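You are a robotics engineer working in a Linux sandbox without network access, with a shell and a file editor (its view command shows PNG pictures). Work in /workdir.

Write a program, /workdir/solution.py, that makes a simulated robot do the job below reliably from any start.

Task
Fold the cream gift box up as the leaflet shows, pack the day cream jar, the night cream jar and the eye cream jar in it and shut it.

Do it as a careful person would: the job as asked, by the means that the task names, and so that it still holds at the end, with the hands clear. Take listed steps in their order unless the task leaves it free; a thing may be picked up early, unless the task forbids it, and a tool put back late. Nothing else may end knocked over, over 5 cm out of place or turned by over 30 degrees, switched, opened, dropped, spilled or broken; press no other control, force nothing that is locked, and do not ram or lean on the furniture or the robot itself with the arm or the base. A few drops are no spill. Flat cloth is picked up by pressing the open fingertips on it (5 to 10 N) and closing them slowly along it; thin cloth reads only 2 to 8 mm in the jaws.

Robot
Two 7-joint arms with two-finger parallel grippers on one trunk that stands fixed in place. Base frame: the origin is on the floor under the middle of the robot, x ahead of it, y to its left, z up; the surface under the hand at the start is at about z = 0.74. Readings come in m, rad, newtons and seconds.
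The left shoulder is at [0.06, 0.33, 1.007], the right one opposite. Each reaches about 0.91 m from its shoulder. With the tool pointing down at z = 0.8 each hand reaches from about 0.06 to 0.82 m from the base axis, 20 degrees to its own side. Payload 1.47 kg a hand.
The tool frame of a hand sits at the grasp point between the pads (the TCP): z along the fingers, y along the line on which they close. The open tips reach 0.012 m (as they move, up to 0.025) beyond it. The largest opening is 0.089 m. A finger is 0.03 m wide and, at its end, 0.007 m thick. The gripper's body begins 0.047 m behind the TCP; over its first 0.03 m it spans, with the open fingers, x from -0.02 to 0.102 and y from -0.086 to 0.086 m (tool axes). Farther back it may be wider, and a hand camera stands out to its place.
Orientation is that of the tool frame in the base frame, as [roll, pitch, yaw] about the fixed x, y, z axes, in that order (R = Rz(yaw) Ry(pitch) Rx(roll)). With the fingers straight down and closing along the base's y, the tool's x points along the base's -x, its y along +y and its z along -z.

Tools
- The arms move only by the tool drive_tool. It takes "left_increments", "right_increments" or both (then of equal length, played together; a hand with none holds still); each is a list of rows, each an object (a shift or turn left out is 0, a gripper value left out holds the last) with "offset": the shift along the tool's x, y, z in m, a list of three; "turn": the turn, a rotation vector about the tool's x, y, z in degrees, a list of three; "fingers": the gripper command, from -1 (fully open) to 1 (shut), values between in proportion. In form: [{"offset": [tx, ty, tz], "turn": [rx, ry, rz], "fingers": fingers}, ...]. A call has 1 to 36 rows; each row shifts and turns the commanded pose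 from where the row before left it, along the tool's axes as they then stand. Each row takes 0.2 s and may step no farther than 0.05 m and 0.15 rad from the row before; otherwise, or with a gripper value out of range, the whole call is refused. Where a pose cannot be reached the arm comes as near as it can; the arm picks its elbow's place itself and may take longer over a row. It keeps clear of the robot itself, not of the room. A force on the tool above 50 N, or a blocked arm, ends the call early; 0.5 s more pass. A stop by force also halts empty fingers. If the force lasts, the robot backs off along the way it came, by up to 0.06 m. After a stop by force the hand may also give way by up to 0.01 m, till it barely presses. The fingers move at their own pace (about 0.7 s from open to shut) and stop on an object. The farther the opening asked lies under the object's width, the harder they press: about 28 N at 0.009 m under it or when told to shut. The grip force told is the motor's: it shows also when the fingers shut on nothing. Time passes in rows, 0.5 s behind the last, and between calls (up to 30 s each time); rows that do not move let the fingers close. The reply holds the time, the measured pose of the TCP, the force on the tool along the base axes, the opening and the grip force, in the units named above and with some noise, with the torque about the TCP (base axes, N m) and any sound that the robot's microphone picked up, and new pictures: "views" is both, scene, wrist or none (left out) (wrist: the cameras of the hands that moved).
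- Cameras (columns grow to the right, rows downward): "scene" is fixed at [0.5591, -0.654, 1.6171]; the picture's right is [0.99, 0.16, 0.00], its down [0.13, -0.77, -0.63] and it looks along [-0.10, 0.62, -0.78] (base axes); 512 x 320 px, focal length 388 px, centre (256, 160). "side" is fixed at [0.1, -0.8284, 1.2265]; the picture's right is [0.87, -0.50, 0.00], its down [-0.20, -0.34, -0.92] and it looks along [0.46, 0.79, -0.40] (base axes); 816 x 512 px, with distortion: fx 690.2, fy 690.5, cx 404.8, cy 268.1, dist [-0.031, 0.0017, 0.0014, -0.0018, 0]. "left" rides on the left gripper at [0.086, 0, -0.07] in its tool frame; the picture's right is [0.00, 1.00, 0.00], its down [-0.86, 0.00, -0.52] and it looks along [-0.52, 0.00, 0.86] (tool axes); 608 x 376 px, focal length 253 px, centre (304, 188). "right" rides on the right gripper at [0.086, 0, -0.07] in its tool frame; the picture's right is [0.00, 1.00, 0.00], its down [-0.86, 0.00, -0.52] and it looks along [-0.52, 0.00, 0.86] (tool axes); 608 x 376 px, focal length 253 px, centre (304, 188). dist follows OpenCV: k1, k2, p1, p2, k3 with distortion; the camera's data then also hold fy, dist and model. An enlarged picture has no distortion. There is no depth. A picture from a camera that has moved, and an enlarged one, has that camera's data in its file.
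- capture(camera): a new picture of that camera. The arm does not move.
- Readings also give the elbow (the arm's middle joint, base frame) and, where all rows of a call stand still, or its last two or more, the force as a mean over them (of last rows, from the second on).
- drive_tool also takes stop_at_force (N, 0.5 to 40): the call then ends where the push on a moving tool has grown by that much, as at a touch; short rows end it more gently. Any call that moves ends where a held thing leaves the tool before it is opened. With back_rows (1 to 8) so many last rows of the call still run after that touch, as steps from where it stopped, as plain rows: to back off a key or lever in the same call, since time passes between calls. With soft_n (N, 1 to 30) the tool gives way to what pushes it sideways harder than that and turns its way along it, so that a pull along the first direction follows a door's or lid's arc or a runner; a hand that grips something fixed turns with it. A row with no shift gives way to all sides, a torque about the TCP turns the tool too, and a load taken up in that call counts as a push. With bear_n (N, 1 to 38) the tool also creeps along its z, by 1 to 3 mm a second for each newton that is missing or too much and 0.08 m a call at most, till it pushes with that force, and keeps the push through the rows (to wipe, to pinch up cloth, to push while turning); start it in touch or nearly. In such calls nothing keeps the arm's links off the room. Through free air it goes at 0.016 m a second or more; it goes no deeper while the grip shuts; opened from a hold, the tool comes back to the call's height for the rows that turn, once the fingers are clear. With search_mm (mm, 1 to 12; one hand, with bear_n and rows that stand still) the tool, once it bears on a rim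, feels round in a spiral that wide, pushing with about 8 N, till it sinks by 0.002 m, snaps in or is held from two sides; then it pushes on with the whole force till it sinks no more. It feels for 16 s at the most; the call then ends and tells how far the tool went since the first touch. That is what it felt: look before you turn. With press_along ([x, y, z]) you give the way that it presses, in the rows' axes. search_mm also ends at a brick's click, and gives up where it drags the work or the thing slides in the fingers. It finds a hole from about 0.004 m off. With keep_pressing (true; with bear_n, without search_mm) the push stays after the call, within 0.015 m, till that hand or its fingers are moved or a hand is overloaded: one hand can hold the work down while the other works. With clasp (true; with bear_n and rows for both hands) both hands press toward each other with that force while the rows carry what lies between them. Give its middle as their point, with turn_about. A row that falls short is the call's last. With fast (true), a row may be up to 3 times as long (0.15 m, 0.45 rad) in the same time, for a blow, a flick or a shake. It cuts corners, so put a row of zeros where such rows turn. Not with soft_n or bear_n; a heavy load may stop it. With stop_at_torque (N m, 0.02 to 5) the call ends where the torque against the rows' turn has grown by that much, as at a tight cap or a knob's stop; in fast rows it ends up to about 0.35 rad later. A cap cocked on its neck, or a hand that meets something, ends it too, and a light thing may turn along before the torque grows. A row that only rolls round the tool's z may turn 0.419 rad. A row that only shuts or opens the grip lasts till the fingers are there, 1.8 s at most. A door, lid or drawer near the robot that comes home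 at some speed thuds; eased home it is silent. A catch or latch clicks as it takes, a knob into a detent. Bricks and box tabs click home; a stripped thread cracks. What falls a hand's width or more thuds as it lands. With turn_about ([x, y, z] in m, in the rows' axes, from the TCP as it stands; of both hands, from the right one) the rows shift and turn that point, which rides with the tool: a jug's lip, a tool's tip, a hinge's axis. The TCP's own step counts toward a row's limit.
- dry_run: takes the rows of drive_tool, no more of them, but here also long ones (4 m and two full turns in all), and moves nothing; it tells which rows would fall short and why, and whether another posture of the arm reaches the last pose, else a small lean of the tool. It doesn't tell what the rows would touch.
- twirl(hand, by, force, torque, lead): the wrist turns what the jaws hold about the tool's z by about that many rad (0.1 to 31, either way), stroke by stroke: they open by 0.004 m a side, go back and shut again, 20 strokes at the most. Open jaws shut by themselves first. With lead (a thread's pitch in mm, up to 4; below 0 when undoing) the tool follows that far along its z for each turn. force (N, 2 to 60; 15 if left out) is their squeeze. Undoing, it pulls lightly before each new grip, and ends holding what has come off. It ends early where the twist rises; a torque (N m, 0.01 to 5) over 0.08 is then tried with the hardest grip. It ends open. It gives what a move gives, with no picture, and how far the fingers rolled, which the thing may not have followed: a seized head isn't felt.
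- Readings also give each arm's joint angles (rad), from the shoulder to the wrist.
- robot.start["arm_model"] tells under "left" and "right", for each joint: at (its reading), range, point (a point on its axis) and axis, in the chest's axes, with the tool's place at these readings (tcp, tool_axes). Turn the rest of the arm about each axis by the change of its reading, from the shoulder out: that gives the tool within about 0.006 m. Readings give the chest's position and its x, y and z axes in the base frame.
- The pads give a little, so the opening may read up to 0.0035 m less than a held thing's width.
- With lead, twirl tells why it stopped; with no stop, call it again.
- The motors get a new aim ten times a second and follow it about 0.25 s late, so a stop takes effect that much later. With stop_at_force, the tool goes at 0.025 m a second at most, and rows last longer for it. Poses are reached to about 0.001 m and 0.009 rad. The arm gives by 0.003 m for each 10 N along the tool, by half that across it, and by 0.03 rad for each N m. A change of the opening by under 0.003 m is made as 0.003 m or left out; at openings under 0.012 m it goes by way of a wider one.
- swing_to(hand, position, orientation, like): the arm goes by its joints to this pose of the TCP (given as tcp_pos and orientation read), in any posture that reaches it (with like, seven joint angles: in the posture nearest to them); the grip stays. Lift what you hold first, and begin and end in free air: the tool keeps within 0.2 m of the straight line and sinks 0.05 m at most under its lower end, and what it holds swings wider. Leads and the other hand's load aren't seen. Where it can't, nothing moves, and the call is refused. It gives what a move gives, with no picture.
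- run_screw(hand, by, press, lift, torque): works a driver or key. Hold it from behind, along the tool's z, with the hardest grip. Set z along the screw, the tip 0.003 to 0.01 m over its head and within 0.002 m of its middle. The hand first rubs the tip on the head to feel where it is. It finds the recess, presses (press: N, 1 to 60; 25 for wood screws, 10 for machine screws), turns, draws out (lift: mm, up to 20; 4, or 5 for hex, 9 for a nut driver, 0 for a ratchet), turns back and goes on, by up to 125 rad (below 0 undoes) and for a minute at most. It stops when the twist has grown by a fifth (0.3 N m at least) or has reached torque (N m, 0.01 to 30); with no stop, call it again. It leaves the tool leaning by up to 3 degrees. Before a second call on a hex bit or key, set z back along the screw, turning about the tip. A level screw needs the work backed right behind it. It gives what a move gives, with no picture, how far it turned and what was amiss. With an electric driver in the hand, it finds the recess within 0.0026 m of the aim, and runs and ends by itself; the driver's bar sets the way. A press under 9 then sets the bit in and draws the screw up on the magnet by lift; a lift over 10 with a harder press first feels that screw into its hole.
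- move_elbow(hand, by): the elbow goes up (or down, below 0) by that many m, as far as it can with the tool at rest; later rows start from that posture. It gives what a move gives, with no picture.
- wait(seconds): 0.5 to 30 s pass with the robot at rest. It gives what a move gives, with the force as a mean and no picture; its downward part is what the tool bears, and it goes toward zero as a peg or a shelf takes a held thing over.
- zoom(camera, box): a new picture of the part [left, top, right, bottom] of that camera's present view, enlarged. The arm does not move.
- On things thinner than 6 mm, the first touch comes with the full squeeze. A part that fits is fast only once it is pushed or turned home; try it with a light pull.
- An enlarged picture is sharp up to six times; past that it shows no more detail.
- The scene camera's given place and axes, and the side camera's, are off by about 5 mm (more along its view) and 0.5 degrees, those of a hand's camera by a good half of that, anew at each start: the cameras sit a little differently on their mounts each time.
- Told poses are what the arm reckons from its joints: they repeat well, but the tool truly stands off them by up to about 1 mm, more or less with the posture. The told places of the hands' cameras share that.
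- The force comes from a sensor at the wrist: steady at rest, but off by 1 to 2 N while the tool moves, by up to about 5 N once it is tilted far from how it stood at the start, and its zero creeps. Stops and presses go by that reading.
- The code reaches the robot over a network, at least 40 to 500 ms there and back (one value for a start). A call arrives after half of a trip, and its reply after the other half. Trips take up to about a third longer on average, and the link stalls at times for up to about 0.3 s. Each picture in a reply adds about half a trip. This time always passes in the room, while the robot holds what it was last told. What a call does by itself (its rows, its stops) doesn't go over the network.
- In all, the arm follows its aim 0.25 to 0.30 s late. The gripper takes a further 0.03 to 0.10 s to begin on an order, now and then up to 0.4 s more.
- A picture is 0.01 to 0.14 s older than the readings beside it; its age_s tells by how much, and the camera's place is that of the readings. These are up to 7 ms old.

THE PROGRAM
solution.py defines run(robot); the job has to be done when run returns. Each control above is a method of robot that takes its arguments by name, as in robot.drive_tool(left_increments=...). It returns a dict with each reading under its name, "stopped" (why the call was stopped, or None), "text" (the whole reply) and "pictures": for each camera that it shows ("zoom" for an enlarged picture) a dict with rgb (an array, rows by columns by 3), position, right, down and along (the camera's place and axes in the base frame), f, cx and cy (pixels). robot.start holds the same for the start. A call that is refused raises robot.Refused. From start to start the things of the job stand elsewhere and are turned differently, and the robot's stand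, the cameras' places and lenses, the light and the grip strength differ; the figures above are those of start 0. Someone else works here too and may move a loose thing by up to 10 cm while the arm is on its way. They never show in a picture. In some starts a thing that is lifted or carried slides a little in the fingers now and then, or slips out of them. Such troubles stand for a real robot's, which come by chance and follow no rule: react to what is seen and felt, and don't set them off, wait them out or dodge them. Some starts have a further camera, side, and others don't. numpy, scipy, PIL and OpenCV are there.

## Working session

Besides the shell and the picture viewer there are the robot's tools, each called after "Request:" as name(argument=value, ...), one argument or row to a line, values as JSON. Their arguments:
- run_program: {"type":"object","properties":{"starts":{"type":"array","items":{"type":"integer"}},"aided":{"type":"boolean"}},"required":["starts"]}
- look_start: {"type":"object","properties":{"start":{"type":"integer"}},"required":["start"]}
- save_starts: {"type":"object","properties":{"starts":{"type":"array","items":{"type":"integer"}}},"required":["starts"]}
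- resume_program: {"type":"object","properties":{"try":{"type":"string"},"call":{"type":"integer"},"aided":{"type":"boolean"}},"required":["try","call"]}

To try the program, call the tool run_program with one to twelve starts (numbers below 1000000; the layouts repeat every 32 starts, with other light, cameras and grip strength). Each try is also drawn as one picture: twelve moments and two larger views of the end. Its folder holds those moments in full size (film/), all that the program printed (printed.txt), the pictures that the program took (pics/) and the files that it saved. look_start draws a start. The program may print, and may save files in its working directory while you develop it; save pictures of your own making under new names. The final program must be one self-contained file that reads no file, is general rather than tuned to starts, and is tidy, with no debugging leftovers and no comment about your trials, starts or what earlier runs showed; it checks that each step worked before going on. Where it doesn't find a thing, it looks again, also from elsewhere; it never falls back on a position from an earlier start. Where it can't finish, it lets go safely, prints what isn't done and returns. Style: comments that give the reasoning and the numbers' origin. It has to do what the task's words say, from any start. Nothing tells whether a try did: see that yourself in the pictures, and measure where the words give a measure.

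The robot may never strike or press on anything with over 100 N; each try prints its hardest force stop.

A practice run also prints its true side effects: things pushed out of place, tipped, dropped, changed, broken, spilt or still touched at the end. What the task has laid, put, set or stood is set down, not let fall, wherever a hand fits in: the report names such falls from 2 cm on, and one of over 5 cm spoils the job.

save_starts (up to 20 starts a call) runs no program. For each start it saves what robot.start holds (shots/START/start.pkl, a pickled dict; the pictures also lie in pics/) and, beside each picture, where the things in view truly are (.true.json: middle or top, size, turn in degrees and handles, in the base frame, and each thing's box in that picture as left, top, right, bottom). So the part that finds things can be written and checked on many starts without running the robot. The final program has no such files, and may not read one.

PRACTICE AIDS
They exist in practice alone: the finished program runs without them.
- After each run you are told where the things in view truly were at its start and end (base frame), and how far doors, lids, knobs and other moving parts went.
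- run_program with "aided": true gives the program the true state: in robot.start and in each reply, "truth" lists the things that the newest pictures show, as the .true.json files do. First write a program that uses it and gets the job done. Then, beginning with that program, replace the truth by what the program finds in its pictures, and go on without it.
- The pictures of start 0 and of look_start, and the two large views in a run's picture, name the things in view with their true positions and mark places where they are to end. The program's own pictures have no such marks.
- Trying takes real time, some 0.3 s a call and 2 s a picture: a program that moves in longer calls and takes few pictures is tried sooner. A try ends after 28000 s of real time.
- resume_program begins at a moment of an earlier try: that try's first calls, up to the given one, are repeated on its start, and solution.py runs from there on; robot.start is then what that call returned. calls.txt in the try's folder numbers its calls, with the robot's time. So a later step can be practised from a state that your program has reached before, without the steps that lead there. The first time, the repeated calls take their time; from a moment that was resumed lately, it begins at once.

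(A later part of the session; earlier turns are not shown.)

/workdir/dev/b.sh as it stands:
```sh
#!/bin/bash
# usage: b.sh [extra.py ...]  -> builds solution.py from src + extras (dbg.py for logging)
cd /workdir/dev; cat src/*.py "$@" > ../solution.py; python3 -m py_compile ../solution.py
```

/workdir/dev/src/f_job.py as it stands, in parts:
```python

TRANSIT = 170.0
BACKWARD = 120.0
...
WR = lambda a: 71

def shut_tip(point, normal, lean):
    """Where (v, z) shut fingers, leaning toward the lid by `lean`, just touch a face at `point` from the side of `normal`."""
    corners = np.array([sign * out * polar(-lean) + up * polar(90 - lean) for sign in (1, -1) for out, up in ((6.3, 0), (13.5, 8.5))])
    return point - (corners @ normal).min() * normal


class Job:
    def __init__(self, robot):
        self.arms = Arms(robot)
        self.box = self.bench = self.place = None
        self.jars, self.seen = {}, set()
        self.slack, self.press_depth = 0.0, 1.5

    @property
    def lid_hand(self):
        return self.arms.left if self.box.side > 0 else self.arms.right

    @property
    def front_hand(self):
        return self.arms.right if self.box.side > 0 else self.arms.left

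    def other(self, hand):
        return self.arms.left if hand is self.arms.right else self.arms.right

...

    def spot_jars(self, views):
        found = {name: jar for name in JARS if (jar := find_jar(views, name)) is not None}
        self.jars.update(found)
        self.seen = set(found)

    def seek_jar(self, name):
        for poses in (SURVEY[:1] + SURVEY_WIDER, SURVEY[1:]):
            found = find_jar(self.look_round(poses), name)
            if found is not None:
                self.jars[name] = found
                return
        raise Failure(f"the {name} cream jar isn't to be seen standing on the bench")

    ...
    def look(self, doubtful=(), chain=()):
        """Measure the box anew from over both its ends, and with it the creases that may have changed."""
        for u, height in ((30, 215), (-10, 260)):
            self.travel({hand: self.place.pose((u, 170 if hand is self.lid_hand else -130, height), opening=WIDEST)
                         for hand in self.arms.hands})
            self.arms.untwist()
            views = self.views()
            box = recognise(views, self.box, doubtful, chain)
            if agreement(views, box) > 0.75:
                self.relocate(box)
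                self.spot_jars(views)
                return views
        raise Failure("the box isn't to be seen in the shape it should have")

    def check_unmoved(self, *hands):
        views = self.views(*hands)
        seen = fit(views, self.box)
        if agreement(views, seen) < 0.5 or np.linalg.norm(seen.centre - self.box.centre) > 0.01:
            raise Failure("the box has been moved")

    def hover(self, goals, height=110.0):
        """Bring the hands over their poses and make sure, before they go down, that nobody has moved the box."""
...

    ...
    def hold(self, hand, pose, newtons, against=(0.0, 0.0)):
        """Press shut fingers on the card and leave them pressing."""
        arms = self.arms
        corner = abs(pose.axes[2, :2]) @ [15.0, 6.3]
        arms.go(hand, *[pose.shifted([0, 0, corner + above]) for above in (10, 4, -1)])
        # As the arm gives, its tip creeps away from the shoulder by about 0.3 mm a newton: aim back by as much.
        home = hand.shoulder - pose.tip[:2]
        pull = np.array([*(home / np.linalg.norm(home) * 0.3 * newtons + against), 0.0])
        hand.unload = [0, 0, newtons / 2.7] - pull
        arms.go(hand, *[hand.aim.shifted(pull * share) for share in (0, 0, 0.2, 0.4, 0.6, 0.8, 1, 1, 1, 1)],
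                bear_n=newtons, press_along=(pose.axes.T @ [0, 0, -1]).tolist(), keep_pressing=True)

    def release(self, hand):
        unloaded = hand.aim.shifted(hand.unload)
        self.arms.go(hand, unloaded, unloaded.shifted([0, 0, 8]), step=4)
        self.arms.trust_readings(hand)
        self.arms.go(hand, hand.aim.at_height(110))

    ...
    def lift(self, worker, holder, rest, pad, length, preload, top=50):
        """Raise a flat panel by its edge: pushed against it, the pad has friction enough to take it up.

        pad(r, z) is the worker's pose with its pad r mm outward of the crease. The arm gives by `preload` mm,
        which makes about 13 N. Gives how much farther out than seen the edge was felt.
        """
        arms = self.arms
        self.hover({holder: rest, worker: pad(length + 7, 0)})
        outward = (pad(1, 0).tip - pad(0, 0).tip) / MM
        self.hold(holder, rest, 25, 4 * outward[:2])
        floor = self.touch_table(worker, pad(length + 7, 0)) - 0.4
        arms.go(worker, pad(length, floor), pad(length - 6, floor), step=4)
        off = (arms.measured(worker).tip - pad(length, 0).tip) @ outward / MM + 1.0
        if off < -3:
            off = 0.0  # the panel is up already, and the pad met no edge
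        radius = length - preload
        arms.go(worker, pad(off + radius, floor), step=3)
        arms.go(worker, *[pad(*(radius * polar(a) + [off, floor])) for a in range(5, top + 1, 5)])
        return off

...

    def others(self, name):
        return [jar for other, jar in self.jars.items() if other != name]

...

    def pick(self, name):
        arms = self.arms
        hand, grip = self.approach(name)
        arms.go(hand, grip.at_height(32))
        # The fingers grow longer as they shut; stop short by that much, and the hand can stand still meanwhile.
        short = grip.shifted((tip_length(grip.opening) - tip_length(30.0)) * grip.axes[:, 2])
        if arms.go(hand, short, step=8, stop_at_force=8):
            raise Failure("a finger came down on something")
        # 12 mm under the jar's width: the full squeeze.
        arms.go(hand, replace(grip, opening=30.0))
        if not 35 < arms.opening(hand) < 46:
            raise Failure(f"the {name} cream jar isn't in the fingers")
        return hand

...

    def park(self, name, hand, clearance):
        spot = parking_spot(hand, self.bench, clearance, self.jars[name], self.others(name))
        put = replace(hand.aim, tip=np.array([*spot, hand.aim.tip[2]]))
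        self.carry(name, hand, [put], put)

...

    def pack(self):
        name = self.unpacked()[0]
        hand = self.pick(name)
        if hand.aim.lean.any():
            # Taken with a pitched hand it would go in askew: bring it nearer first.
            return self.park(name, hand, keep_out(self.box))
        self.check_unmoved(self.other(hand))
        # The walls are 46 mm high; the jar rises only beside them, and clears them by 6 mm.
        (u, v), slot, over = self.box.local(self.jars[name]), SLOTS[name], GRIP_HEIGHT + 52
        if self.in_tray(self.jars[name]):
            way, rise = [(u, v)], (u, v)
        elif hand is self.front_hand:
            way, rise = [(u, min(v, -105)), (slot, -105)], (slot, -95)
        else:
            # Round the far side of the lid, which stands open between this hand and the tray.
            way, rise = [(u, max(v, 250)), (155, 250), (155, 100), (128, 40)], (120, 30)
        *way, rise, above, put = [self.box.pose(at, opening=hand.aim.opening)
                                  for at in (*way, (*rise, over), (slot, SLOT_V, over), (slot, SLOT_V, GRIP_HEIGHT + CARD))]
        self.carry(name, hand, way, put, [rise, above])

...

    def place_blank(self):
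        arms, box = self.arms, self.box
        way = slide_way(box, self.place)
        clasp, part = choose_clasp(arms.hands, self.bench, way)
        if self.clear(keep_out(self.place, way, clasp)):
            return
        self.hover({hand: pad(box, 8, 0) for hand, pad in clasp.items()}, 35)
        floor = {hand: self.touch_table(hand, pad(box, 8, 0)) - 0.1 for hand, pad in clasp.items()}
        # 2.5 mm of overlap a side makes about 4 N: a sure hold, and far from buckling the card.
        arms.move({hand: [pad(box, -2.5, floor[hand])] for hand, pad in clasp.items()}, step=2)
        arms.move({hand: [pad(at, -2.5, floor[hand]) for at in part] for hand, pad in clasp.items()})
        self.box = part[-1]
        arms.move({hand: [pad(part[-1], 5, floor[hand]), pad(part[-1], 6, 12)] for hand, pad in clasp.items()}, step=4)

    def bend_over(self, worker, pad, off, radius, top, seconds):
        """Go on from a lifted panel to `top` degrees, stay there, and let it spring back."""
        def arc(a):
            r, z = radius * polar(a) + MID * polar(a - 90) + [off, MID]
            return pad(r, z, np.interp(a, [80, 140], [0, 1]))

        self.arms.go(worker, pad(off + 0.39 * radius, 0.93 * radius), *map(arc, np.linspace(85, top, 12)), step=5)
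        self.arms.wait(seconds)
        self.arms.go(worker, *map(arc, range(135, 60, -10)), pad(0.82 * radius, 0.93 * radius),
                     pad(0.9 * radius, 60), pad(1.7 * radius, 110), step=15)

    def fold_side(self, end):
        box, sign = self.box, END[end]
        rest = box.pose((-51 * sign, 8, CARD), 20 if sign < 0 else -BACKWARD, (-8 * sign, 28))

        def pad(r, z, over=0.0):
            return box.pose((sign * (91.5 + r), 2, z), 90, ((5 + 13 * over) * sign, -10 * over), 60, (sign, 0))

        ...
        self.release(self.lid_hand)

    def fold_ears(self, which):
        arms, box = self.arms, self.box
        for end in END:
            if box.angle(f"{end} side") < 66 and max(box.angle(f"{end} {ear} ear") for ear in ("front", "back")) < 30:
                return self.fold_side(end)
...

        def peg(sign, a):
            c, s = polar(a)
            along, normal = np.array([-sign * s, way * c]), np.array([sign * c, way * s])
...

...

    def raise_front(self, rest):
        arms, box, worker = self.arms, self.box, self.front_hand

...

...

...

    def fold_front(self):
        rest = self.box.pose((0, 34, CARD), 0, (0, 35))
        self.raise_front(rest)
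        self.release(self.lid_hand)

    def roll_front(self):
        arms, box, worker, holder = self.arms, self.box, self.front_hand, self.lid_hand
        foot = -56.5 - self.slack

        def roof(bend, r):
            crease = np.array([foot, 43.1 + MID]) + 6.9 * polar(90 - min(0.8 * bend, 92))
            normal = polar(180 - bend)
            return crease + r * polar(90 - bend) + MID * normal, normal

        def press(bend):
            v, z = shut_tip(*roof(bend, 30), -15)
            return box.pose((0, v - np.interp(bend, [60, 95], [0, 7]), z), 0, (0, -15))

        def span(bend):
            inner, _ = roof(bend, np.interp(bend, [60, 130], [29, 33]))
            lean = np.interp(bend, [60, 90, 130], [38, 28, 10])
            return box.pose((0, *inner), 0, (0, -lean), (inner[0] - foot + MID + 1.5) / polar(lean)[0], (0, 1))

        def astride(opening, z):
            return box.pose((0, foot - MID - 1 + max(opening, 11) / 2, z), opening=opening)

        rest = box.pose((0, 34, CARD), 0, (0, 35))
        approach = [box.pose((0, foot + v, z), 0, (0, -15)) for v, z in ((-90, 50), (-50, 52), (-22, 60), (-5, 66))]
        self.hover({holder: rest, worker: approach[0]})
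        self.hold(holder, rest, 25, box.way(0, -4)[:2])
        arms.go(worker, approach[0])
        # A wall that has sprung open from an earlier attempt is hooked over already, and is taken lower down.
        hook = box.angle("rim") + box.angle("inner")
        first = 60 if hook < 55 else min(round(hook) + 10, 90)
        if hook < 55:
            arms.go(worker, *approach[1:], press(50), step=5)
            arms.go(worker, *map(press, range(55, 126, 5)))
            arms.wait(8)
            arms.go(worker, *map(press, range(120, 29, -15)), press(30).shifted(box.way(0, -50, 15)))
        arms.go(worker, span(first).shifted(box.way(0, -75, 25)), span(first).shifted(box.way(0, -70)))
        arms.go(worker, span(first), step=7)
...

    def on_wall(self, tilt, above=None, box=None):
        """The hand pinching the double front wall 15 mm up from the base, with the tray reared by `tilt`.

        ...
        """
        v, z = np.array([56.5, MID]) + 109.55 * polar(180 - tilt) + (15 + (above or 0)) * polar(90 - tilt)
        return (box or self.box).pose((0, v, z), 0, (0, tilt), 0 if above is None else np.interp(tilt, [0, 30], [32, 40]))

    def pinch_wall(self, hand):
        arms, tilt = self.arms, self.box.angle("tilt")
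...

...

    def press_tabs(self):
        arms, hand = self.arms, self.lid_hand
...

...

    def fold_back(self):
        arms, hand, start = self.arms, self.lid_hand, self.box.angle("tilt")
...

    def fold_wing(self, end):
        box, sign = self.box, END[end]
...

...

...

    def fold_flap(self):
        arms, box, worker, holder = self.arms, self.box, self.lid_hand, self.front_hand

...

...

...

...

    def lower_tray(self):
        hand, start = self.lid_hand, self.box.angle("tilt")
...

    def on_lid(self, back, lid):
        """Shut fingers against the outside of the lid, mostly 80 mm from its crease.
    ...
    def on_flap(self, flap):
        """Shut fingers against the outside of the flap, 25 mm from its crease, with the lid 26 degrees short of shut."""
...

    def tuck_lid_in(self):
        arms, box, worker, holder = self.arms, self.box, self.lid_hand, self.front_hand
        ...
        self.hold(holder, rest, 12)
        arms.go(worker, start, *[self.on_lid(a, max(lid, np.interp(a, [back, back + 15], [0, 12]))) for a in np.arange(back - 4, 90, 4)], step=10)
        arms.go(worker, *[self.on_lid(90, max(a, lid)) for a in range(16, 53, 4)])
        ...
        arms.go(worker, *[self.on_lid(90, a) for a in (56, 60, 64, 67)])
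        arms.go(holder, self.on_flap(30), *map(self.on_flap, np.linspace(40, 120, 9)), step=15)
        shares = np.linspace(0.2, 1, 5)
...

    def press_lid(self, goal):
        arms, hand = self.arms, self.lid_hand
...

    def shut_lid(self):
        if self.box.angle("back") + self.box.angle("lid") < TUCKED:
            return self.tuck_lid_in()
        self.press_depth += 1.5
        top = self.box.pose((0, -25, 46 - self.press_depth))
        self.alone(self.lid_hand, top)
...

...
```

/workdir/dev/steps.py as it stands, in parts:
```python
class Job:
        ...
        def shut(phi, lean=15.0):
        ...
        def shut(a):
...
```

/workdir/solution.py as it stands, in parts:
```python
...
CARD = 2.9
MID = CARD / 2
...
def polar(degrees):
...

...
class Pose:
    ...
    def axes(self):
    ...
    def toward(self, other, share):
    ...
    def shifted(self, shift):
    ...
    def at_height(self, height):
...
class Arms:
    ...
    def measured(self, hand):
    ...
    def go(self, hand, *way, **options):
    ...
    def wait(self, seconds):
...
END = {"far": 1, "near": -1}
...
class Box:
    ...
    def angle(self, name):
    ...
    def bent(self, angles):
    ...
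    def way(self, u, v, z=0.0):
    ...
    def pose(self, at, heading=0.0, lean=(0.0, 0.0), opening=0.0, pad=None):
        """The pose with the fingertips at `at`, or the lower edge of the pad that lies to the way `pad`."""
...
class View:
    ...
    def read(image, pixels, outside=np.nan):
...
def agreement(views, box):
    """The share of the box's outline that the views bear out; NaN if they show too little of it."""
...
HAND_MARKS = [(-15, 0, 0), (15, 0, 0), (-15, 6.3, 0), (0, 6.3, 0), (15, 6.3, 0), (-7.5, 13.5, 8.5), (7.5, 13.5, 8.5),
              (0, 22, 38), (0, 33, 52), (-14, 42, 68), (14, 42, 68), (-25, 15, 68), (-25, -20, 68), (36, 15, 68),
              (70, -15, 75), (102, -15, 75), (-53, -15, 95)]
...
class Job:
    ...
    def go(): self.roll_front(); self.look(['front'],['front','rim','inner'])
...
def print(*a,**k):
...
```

```bash
cd /workdir/dev; cat > /tmp/ed2.py <<'EOF'
def sub(path, pairs):
    s=open(path).read()
    for a,b in pairs:
        assert s.count(a)==1,(path,s.count(a),a)
        s=s.replace(a,b)
    open(path,'w').write(s)
def doc(head, text):
    ind=' '*(len(head)-len(head.lstrip())+4)
    lines=text.split('\n')
    body=(ind+'"""'+lines[0]+'"""\n') if len(lines)==1 else ind+'"""'+lines[0]+'\n'+''.join((ind+l if l else '')+'\n' for l in lines[1:])+ind+'"""\n'
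    return (head+'\n', head+'\n'+body)
def com(start, text):
    ind=' '*(len(start)-len(start.lstrip()))
    return ('\n'+start, '\n'+''.join(ind+'# '+l+'\n' for l in text.split('\n'))+start)

s=open('src/f_job.py').read()
a=s.index('    def raise_front(self, rest):'); b=s.index('    def on_wall(self')
s=s[:a]+'''    def fold_front(self):
        """Raise the front wall, and start the bend of the narrow rim between it and its inner wall.

        The three lie in one strip, whose free edge is 89.5 mm from the base. Friction on that edge takes it up
        to 40 degrees, on a shrinking radius as the rim's crease gives. From there a leaning finger goes under it.
        """
        arms, box, worker, holder = self.arms, self.box, self.front_hand, self.lid_hand

        def pad(r, z):
            return box.pose((0, -56.5 - r, z), 0, (0, -5), 60, (0, -1))

        def wedge(r, z):
            return box.pose((0, -56.5 - off - r, max(z, 5.5)), 0, (0, -38), 44, (0, -1))

        off = self.slack = self.lift(worker, holder, box.pose((0, 34, CARD), 0, (0, 35)), pad, 89.5, 11, 10)
        arms.go(worker, *[pad(*(np.interp(a, [10, 20, 40], [78.5, 77, 72]) * polar(a) + [off, 0])) for a in range(14, 42, 3)], step=8)
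        arms.go(worker, pad(off + 80, 40), pad(off + 108, 35), wedge(108, 25), wedge(104, 0), step=12)
        # First the edge rides on the pad, 13 mm up from its tip; then the tip pushes the outer face, 71 mm out.
        arms.go(worker, *[wedge(*(85 * polar(a) - 13 * polar(52))) for a in range(10, 51, 5)],
                *[wedge(*(71 * polar(a))) for a in range(55, 101, 5)], step=8)
        arms.go(worker, wedge(20, 69), wedge(70, 55), wedge(85, 100), step=20)
        self.box = box.bent({"front": 42, "rim": 18})
        self.release(holder)

    def roll_front(self):
        """Roll the inner wall over the ears and down into the tray, till its tabs enter the slots in the base.

        The front wall stands against the ears meanwhile, and the inner wall comes down like a roof; `bend` is the
        angle of its two creases together. Shut fingers first bend it to 125 degrees, so that it stays hooked over.
        Then the jaws span wall and roof and shut, which puts no load on the box as a whole.
        """
        arms, box, worker, holder = self.arms, self.box, self.front_hand, self.lid_hand
        foot = -56.5 - self.slack

        def roof(bend, r):
            """The point (v, z) of the roof's outer face r mm from the rim, and its normal. The rim's crease gives first."""
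            crease = np.array([foot, 43.1 + MID]) + 6.9 * polar(90 - min(0.8 * bend, 92))
            normal = polar(180 - bend)
            return crease + r * polar(90 - bend) + MID * normal, normal

        def press(bend):
            # Drawn back by up to 7 mm: a wall pushed in beyond square would lay the roof on the sides.
            v, z = shut_tip(*roof(bend, 30), -15)
            return box.pose((0, v - np.interp(bend, [60, 95], [0, 7]), z), 0, (0, -15))

        def span(bend):
            inner, _ = roof(bend, np.interp(bend, [60, 130], [29, 33]))
            lean = np.interp(bend, [60, 90, 130], [38, 28, 10])
            return box.pose((0, *inner), 0, (0, -lean), (inner[0] - foot + MID + 1.5) / polar(lean)[0], (0, 1))

        def astride(opening, z):
            # The outer pad stays at the wall, so only the inner one travels.
            return box.pose((0, foot - MID - 1 + max(opening, 11) / 2, z), opening=opening)

        # The fingers come in low, under the leaning wall, and climb as they push it upright.
        approach = [box.pose((0, foot + v, z), 0, (0, -15)) for v, z in ((-90, 50), (-50, 52), (-22, 60), (-5, 66))]
        rest = box.pose((0, 34, CARD), 0, (0, 35))
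        self.hover({holder: rest, worker: approach[0]})
        self.hold(holder, rest, 25, box.way(0, -4)[:2])
        arms.go(worker, approach[0])
        # A wall that has been rolled and has sprung open is hooked over already, and is taken lower down.
        hook = box.angle("rim") + box.angle("inner")
        hooked = hook >= 55
        first = min(round(hook) + 10, 90) if hooked else 60
        if not hooked:
            arms.go(worker, *approach[1:], press(50), step=5)
            arms.go(worker, *map(press, range(55, 126, 5)))
            arms.wait(8)
            arms.go(worker, *map(press, range(120, 29, -15)), press(30).shifted(box.way(0, -50, 15)))
        arms.go(worker, span(first).shifted(box.way(0, -75, 25)), span(first).shifted(box.way(0, -70)))
        arms.go(worker, span(first), step=7)
        arms.go(worker, *map(span, range(first + 5, 131, 5)))
        # The pinch is low, at the tabs, and doesn't bear down: that would jam them on the base short of their slots.
        arms.go(worker, astride(35, 14), astride(35, 6), step=3)
        for opening in (26, 18, 0):
            arms.go(worker, *[astride(opening, 6)] * 4)
        if hooked and arms.clicks < 2:
            # The tabs may stand over their slots without sinking in: let the pinching pads slide down, and drag them in.
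            arms.go(worker, astride(16, 6), astride(16, 18))
            arms.go(worker, *[astride(0, 18)] * 4)
            arms.go(worker, astride(0, 0), astride(0, 12), step=3)
        self.box = box.bent(TRAY)
        # Leave with wide jaws: in narrow ones an inner wall that springs back would wedge, and the box would come along.
        wide = box.pose((0, foot + 28, 15), opening=70, pad=(0, 1))
        arms.go(worker, astride(18, worker.aim.height))
        arms.go(worker, *[astride(18, 15).toward(wide, share) for share in (0, 0.25, 0.5, 0.75, 1, 1)])
        arms.go(worker, wide.at_height(75), wide.at_height(110).shifted(box.way(0, -40)), step=20)
        self.release(holder)

'''+s[b:]
a=s.index('TRANSIT = 170.0'); b=s.index('def shut_tip')
s=s[:a]+'''TRANSIT = 170.0  # fingertips this high pass over the open lid, the tallest card, by 20 mm
# The heading of a holder that turns its camera away from the other hand; a half turn would take the wrist to its stop.
BACKWARD = 120.0
# The left hand's (tip, heading, lean) for looking over the bench: down, ahead and across; then farther out to its side.
SURVEY = [((0.57, 0.20, 1.00), 0, (0, 0)), ((0.60, 0.20, 1.03), 0, (-35, 0)), ((0.56, 0.17, 1.00), -80, (-6, 35))]
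SURVEY_WIDER = [((0.50, 0.40, 1.00), 0, (0, 0)), ((0.62, 0.36, 1.03), 0, (-25, 0))]
# How the creases stand once the tabs are in their slots.
TRAY = {"front": 89.5, "rim": 82, "inner": 97, "far side": 89, "near side": 89, "far front ear": 90, "near front ear": 90}
# The jars' places in the tray: 10 mm apart, 17 mm from the sides, midway between the double front wall and the back.
SLOTS = {"day": -52.0, "night": 0.0, "eye": 52.0}
SLOT_V = 2.5
# A lid stays this far down (back wall and lid together) only with its flap inside; else it springs back to about 90.
TUCKED = 155.0


'''+s[b:]
open('src/f_job.py','w').write(s)

sub('src/f_job.py',[
("    corners = np.array([sign * out", "    # The fingertip's and the rib's corners, as in HAND_MARKS.\n    corners = np.array([sign * out"),
("class Job:\n", '''class Job:
    """The steps of the job, and what is known of the bench.

    box, place   where the box is, and where it is to be folded
    jars, seen   the jars' middles, and which of them the last look showed
    slack        how much farther out than seen the front wall's edge was felt
    press_depth  how far under the rim the last press on the lid aimed
    """

'''),
doc("    def spot_jars(self, views):", "Take over the jars that the views show; a hidden one keeps its last place until it is wanted."),
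doc("    def seek_jar(self, name):", "Look for a jar from elsewhere."),
com("            if agreement(views, box) > 0.75:", "A true fit has 0.9 or more; hands and shadows take a little off."),
doc("    def check_unmoved(self, *hands):", "A quick look. From close by the cameras see the box only in part, so the limits are wide."),
('''        """Press shut fingers on the card and leave them pressing."""
''','''        """Press shut fingers on the card and leave them pressing.

        The aim is shifted by `against`, so that the arm is braced before the other hand's push comes.
        """
'''),
com("        corner = abs(pose.axes[2, :2])", "Of leaning fingertips, 30 by 12.6 mm, a corner lands first. The rows get shorter toward it, as a fast one would overshoot."),
("        hand.unload = [0, 0, newtons / 2.7] - pull\n", "        hand.unload = [0, 0, newtons / 2.7] - pull  # arm and pads give by 1 mm for 2.7 N\n"),
doc("    def release(self, hand):", "Take the holder's load off the way it came on, so that the card isn't flicked aside, and go up."),
("        which makes about 13 N. Gives how much", "        which makes about 13 N; the holder's 25 N give twice that in friction. Gives how much"),
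com("        off = (arms.measured(worker).tip - pad(length, 0).tip)", "Aimed 6 mm into the edge, the pad reads about 1 mm inside it."),
doc("    def others(self, name):", "The places of the other two jars."),
doc("    def pick(self, name):", "Take hold of a jar, without lifting it yet. Gives the hand."),
doc("    def park(self, name, hand, clearance):", "Set the held jar down out of the way."),
doc("    def pack(self):", "Put the next jar into its slot."),
doc("    def place_blank(self):", "Slide the blank toward its place, clasped by two opposite edges; pressing on top, the fingers would slip."),
('''        """Go on from a lifted panel to `top` degrees, stay there, and let it spring back."""
''','''        """Go on from a lifted panel to `top` degrees, stay there, and let it spring back.

        The pad now pushes the outer face, `radius` mm from the crease, and leans over with it. A crease that is
        held bent creeps: 20 s leave it 5 degrees farther folded.
        """
'''),
doc("    def fold_side(self, end):", "Fold a side up. The ears stop it at about 137 degrees, from where it springs back to about 80.\n\nThe aim of 151 allows for the arm's give. The holder stands on the other half of the base, leaning away."),
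doc("    def fold_ears(self, which):", "Fold in the front or the back ears, which stand on edge in line with the sides.\n\nShut fingers sweep each round its upright crease like a peg, 33 mm from it, to 170 degrees; it stays at about 87."),
com("        for end in END:\n            if box.angle(f\"{end} side\") < 66", "A side that has sunk back takes its ears out of the peg's way; while they are straight it can be folded anew."),
com("            c, s = polar(a)", "The peg is 30 by 16 mm and keeps its heading, so its middle stands off the ear by more or less."),
doc("    def pinch_wall(self, hand):", "Take the box by its double front wall."),
com("        v, z = np.array([56.5, MID]) + 109.55", "The middle of the double wall is 109.55 mm from the back crease."),
doc("    def press_tabs(self):", "Pinch the double wall once more; if the tabs still haven't clicked, press the rim over each."),
doc("    def fold_back(self):", "Fold the back crease by rearing the tray up against the lid, which the bench keeps flat.\n\nFrom 92 degrees the tray sinks back to about 48, and is left so: the lid then lies on the bench for its own folds."),
doc("    def fold_wing(self, end):", "Fold a lid wing like a side. It has to stay about square to enter the tray; one that is nearly there is bent farther."),
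doc("    def fold_flap(self):", "Fold the lid's flap: up by its edge, on with the pad, and over to 148 degrees with shut fingers.\n\nIt stays at about 72. Short of square it bears on the inner wall, and that friction is what keeps the lid shut."),
doc("    def lower_tray(self):", "Turn the reared tray back down on the bench; the lid comes up behind it."),
doc("    def tuck_lid_in(self):", "One hand pushes the lid over from behind. The other holds the tray by its rim, then guides the flap in."),
com("        arms.go(worker, start, *[self.on_lid(a, max(lid", "The back wall comes upright first, the lid's own crease giving 12 degrees under the push; then that one folds."),
com("        arms.go(holder, self.on_flap(30), *map(self.on_flap", "Bent in to 120 degrees, the flap has its edge behind the front wall; both hands then go down together."),
doc("    def press_lid(self, goal):", "Press the lid down, with no more than 15 N, and ease off."),
doc("    def shut_lid(self):", "Tuck the lid in, or press one that is tucked: near its front edge, 3 mm under the rim and deeper each time."),
("        self.press_depth += 1.5\n", "        self.press_depth += 1.5\n"),
])
EOF
python3 /tmp/ed2.py; ./b.sh; awk 'length>140' ../solution.py | wc -l; awk 'length>140 {print FILENAME":"FNR": "length}' src/*.py; python3 -m pyflakes ../solution.py 2>&1 | head; wc ../solution.py
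python3 - <<'EOF'
import ast,glob,difflib
def norm(d):
    t=ast.parse(''.join(open(f).read() for f in sorted(glob.glob(d+'/*.py'))))
    for n in ast.walk(t):
        if isinstance(n,(ast.Module,ast.FunctionDef,ast.ClassDef)) and n.body and isinstance(n.body[0],ast.Expr) and isinstance(getattr(n.body[0],'value',None),ast.Constant): n.body=n.body[1:] or [ast.Pass()]
    return ast.unparse(t).split('\n')
for l in difflib.unified_diff(norm('src_bak052'),norm('src'),lineterm='',n=0): print(l[:170])
EOF
```

```text
3
src/f_job.py:702: 146
src/f_job.py:780: 145
src/f_job.py:791: 144
python3.13: No module named pyflakes
 1619 10808 83691 ../solution.py
--- 
+++ 
@@ -102,3 +101,0 @@
-
-    def force(self, hand):
-        return np.array(self.reply[hand.name + '_force'], float)
@@ -604 +600,0 @@
-WR = lambda a: 71
@@ -946,2 +942,2 @@
-    def raise_front(self, rest):
-        arms, box, worker = (self.arms, self.box, self.front_hand)
+    def fold_front(self):
+        arms, box, worker, holder = (self.arms, self.box, self.front_hand, self.lid_hand)
@@ -954 +950 @@
-        off = self.slack = self.lift(worker, self.lid_hand, rest, pad, 89.5, 11, 10)
+        off = self.slack = self.lift(worker, holder, box.pose((0, 34, CARD), 0, (0, 35)), pad, 89.5, 11, 10)
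@@ -957,2 +953,2 @@
-        arms.go(worker, *[wedge(*85 * polar(a) - 13 * polar(52)) for a in range(10, 51, 5)], *[wedge(*WR(a) * polar(a)) for a in range(55, 101, 5)], step=8)
-        arms.go(worker, wedge(20, WR(90) - 2), wedge(70, 55), wedge(85, 100), step=20)
+        arms.go(worker, *[wedge(*85 * polar(a) - 13 * polar(52)) for a in range(10, 51, 5)], *[wedge(*71 * polar(a)) for a in range(55, 101, 5)], step=8)
+        arms.go(worker, wedge(20, 69), wedge(70, 55), wedge(85, 100), step=20)
@@ -960,5 +956 @@
-
-    def fold_front(self):
-        rest = self.box.pose((0, 34, CARD), 0, (0, 35))
-        self.raise_front(rest)
-        self.release(self.lid_hand)
+        self.release(holder)
@@ -985,0 +978 @@
+        approach = [box.pose((0, foot + v, z), 0, (0, -15)) for v, z in ((-90, 50), (-50, 52), (-22, 60), (-5, 66))]
@@ -987 +979,0 @@
-        approach = [box.pose((0, foot + v, z), 0, (0, -15)) for v, z in ((-90, 50), (-50, 52), (-22, 60), (-5, 66))]
@@ -992,2 +984,3 @@
-        first = 60 if hook < 55 else min(round(hook) + 10, 90)
-        if hook < 55:
+        hooked = hook >= 55
+        first = min(round(hook) + 10, 90) if hooked else 60
+        if not hooked:
@@ -1004 +997 @@
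-        if hook >= 55 and arms.clicks < 2:
+        if hooked and arms.clicks < 2:
```

```bash
cd /workdir/dev; ./b.sh dbg.py
```

```text
(no output)
```

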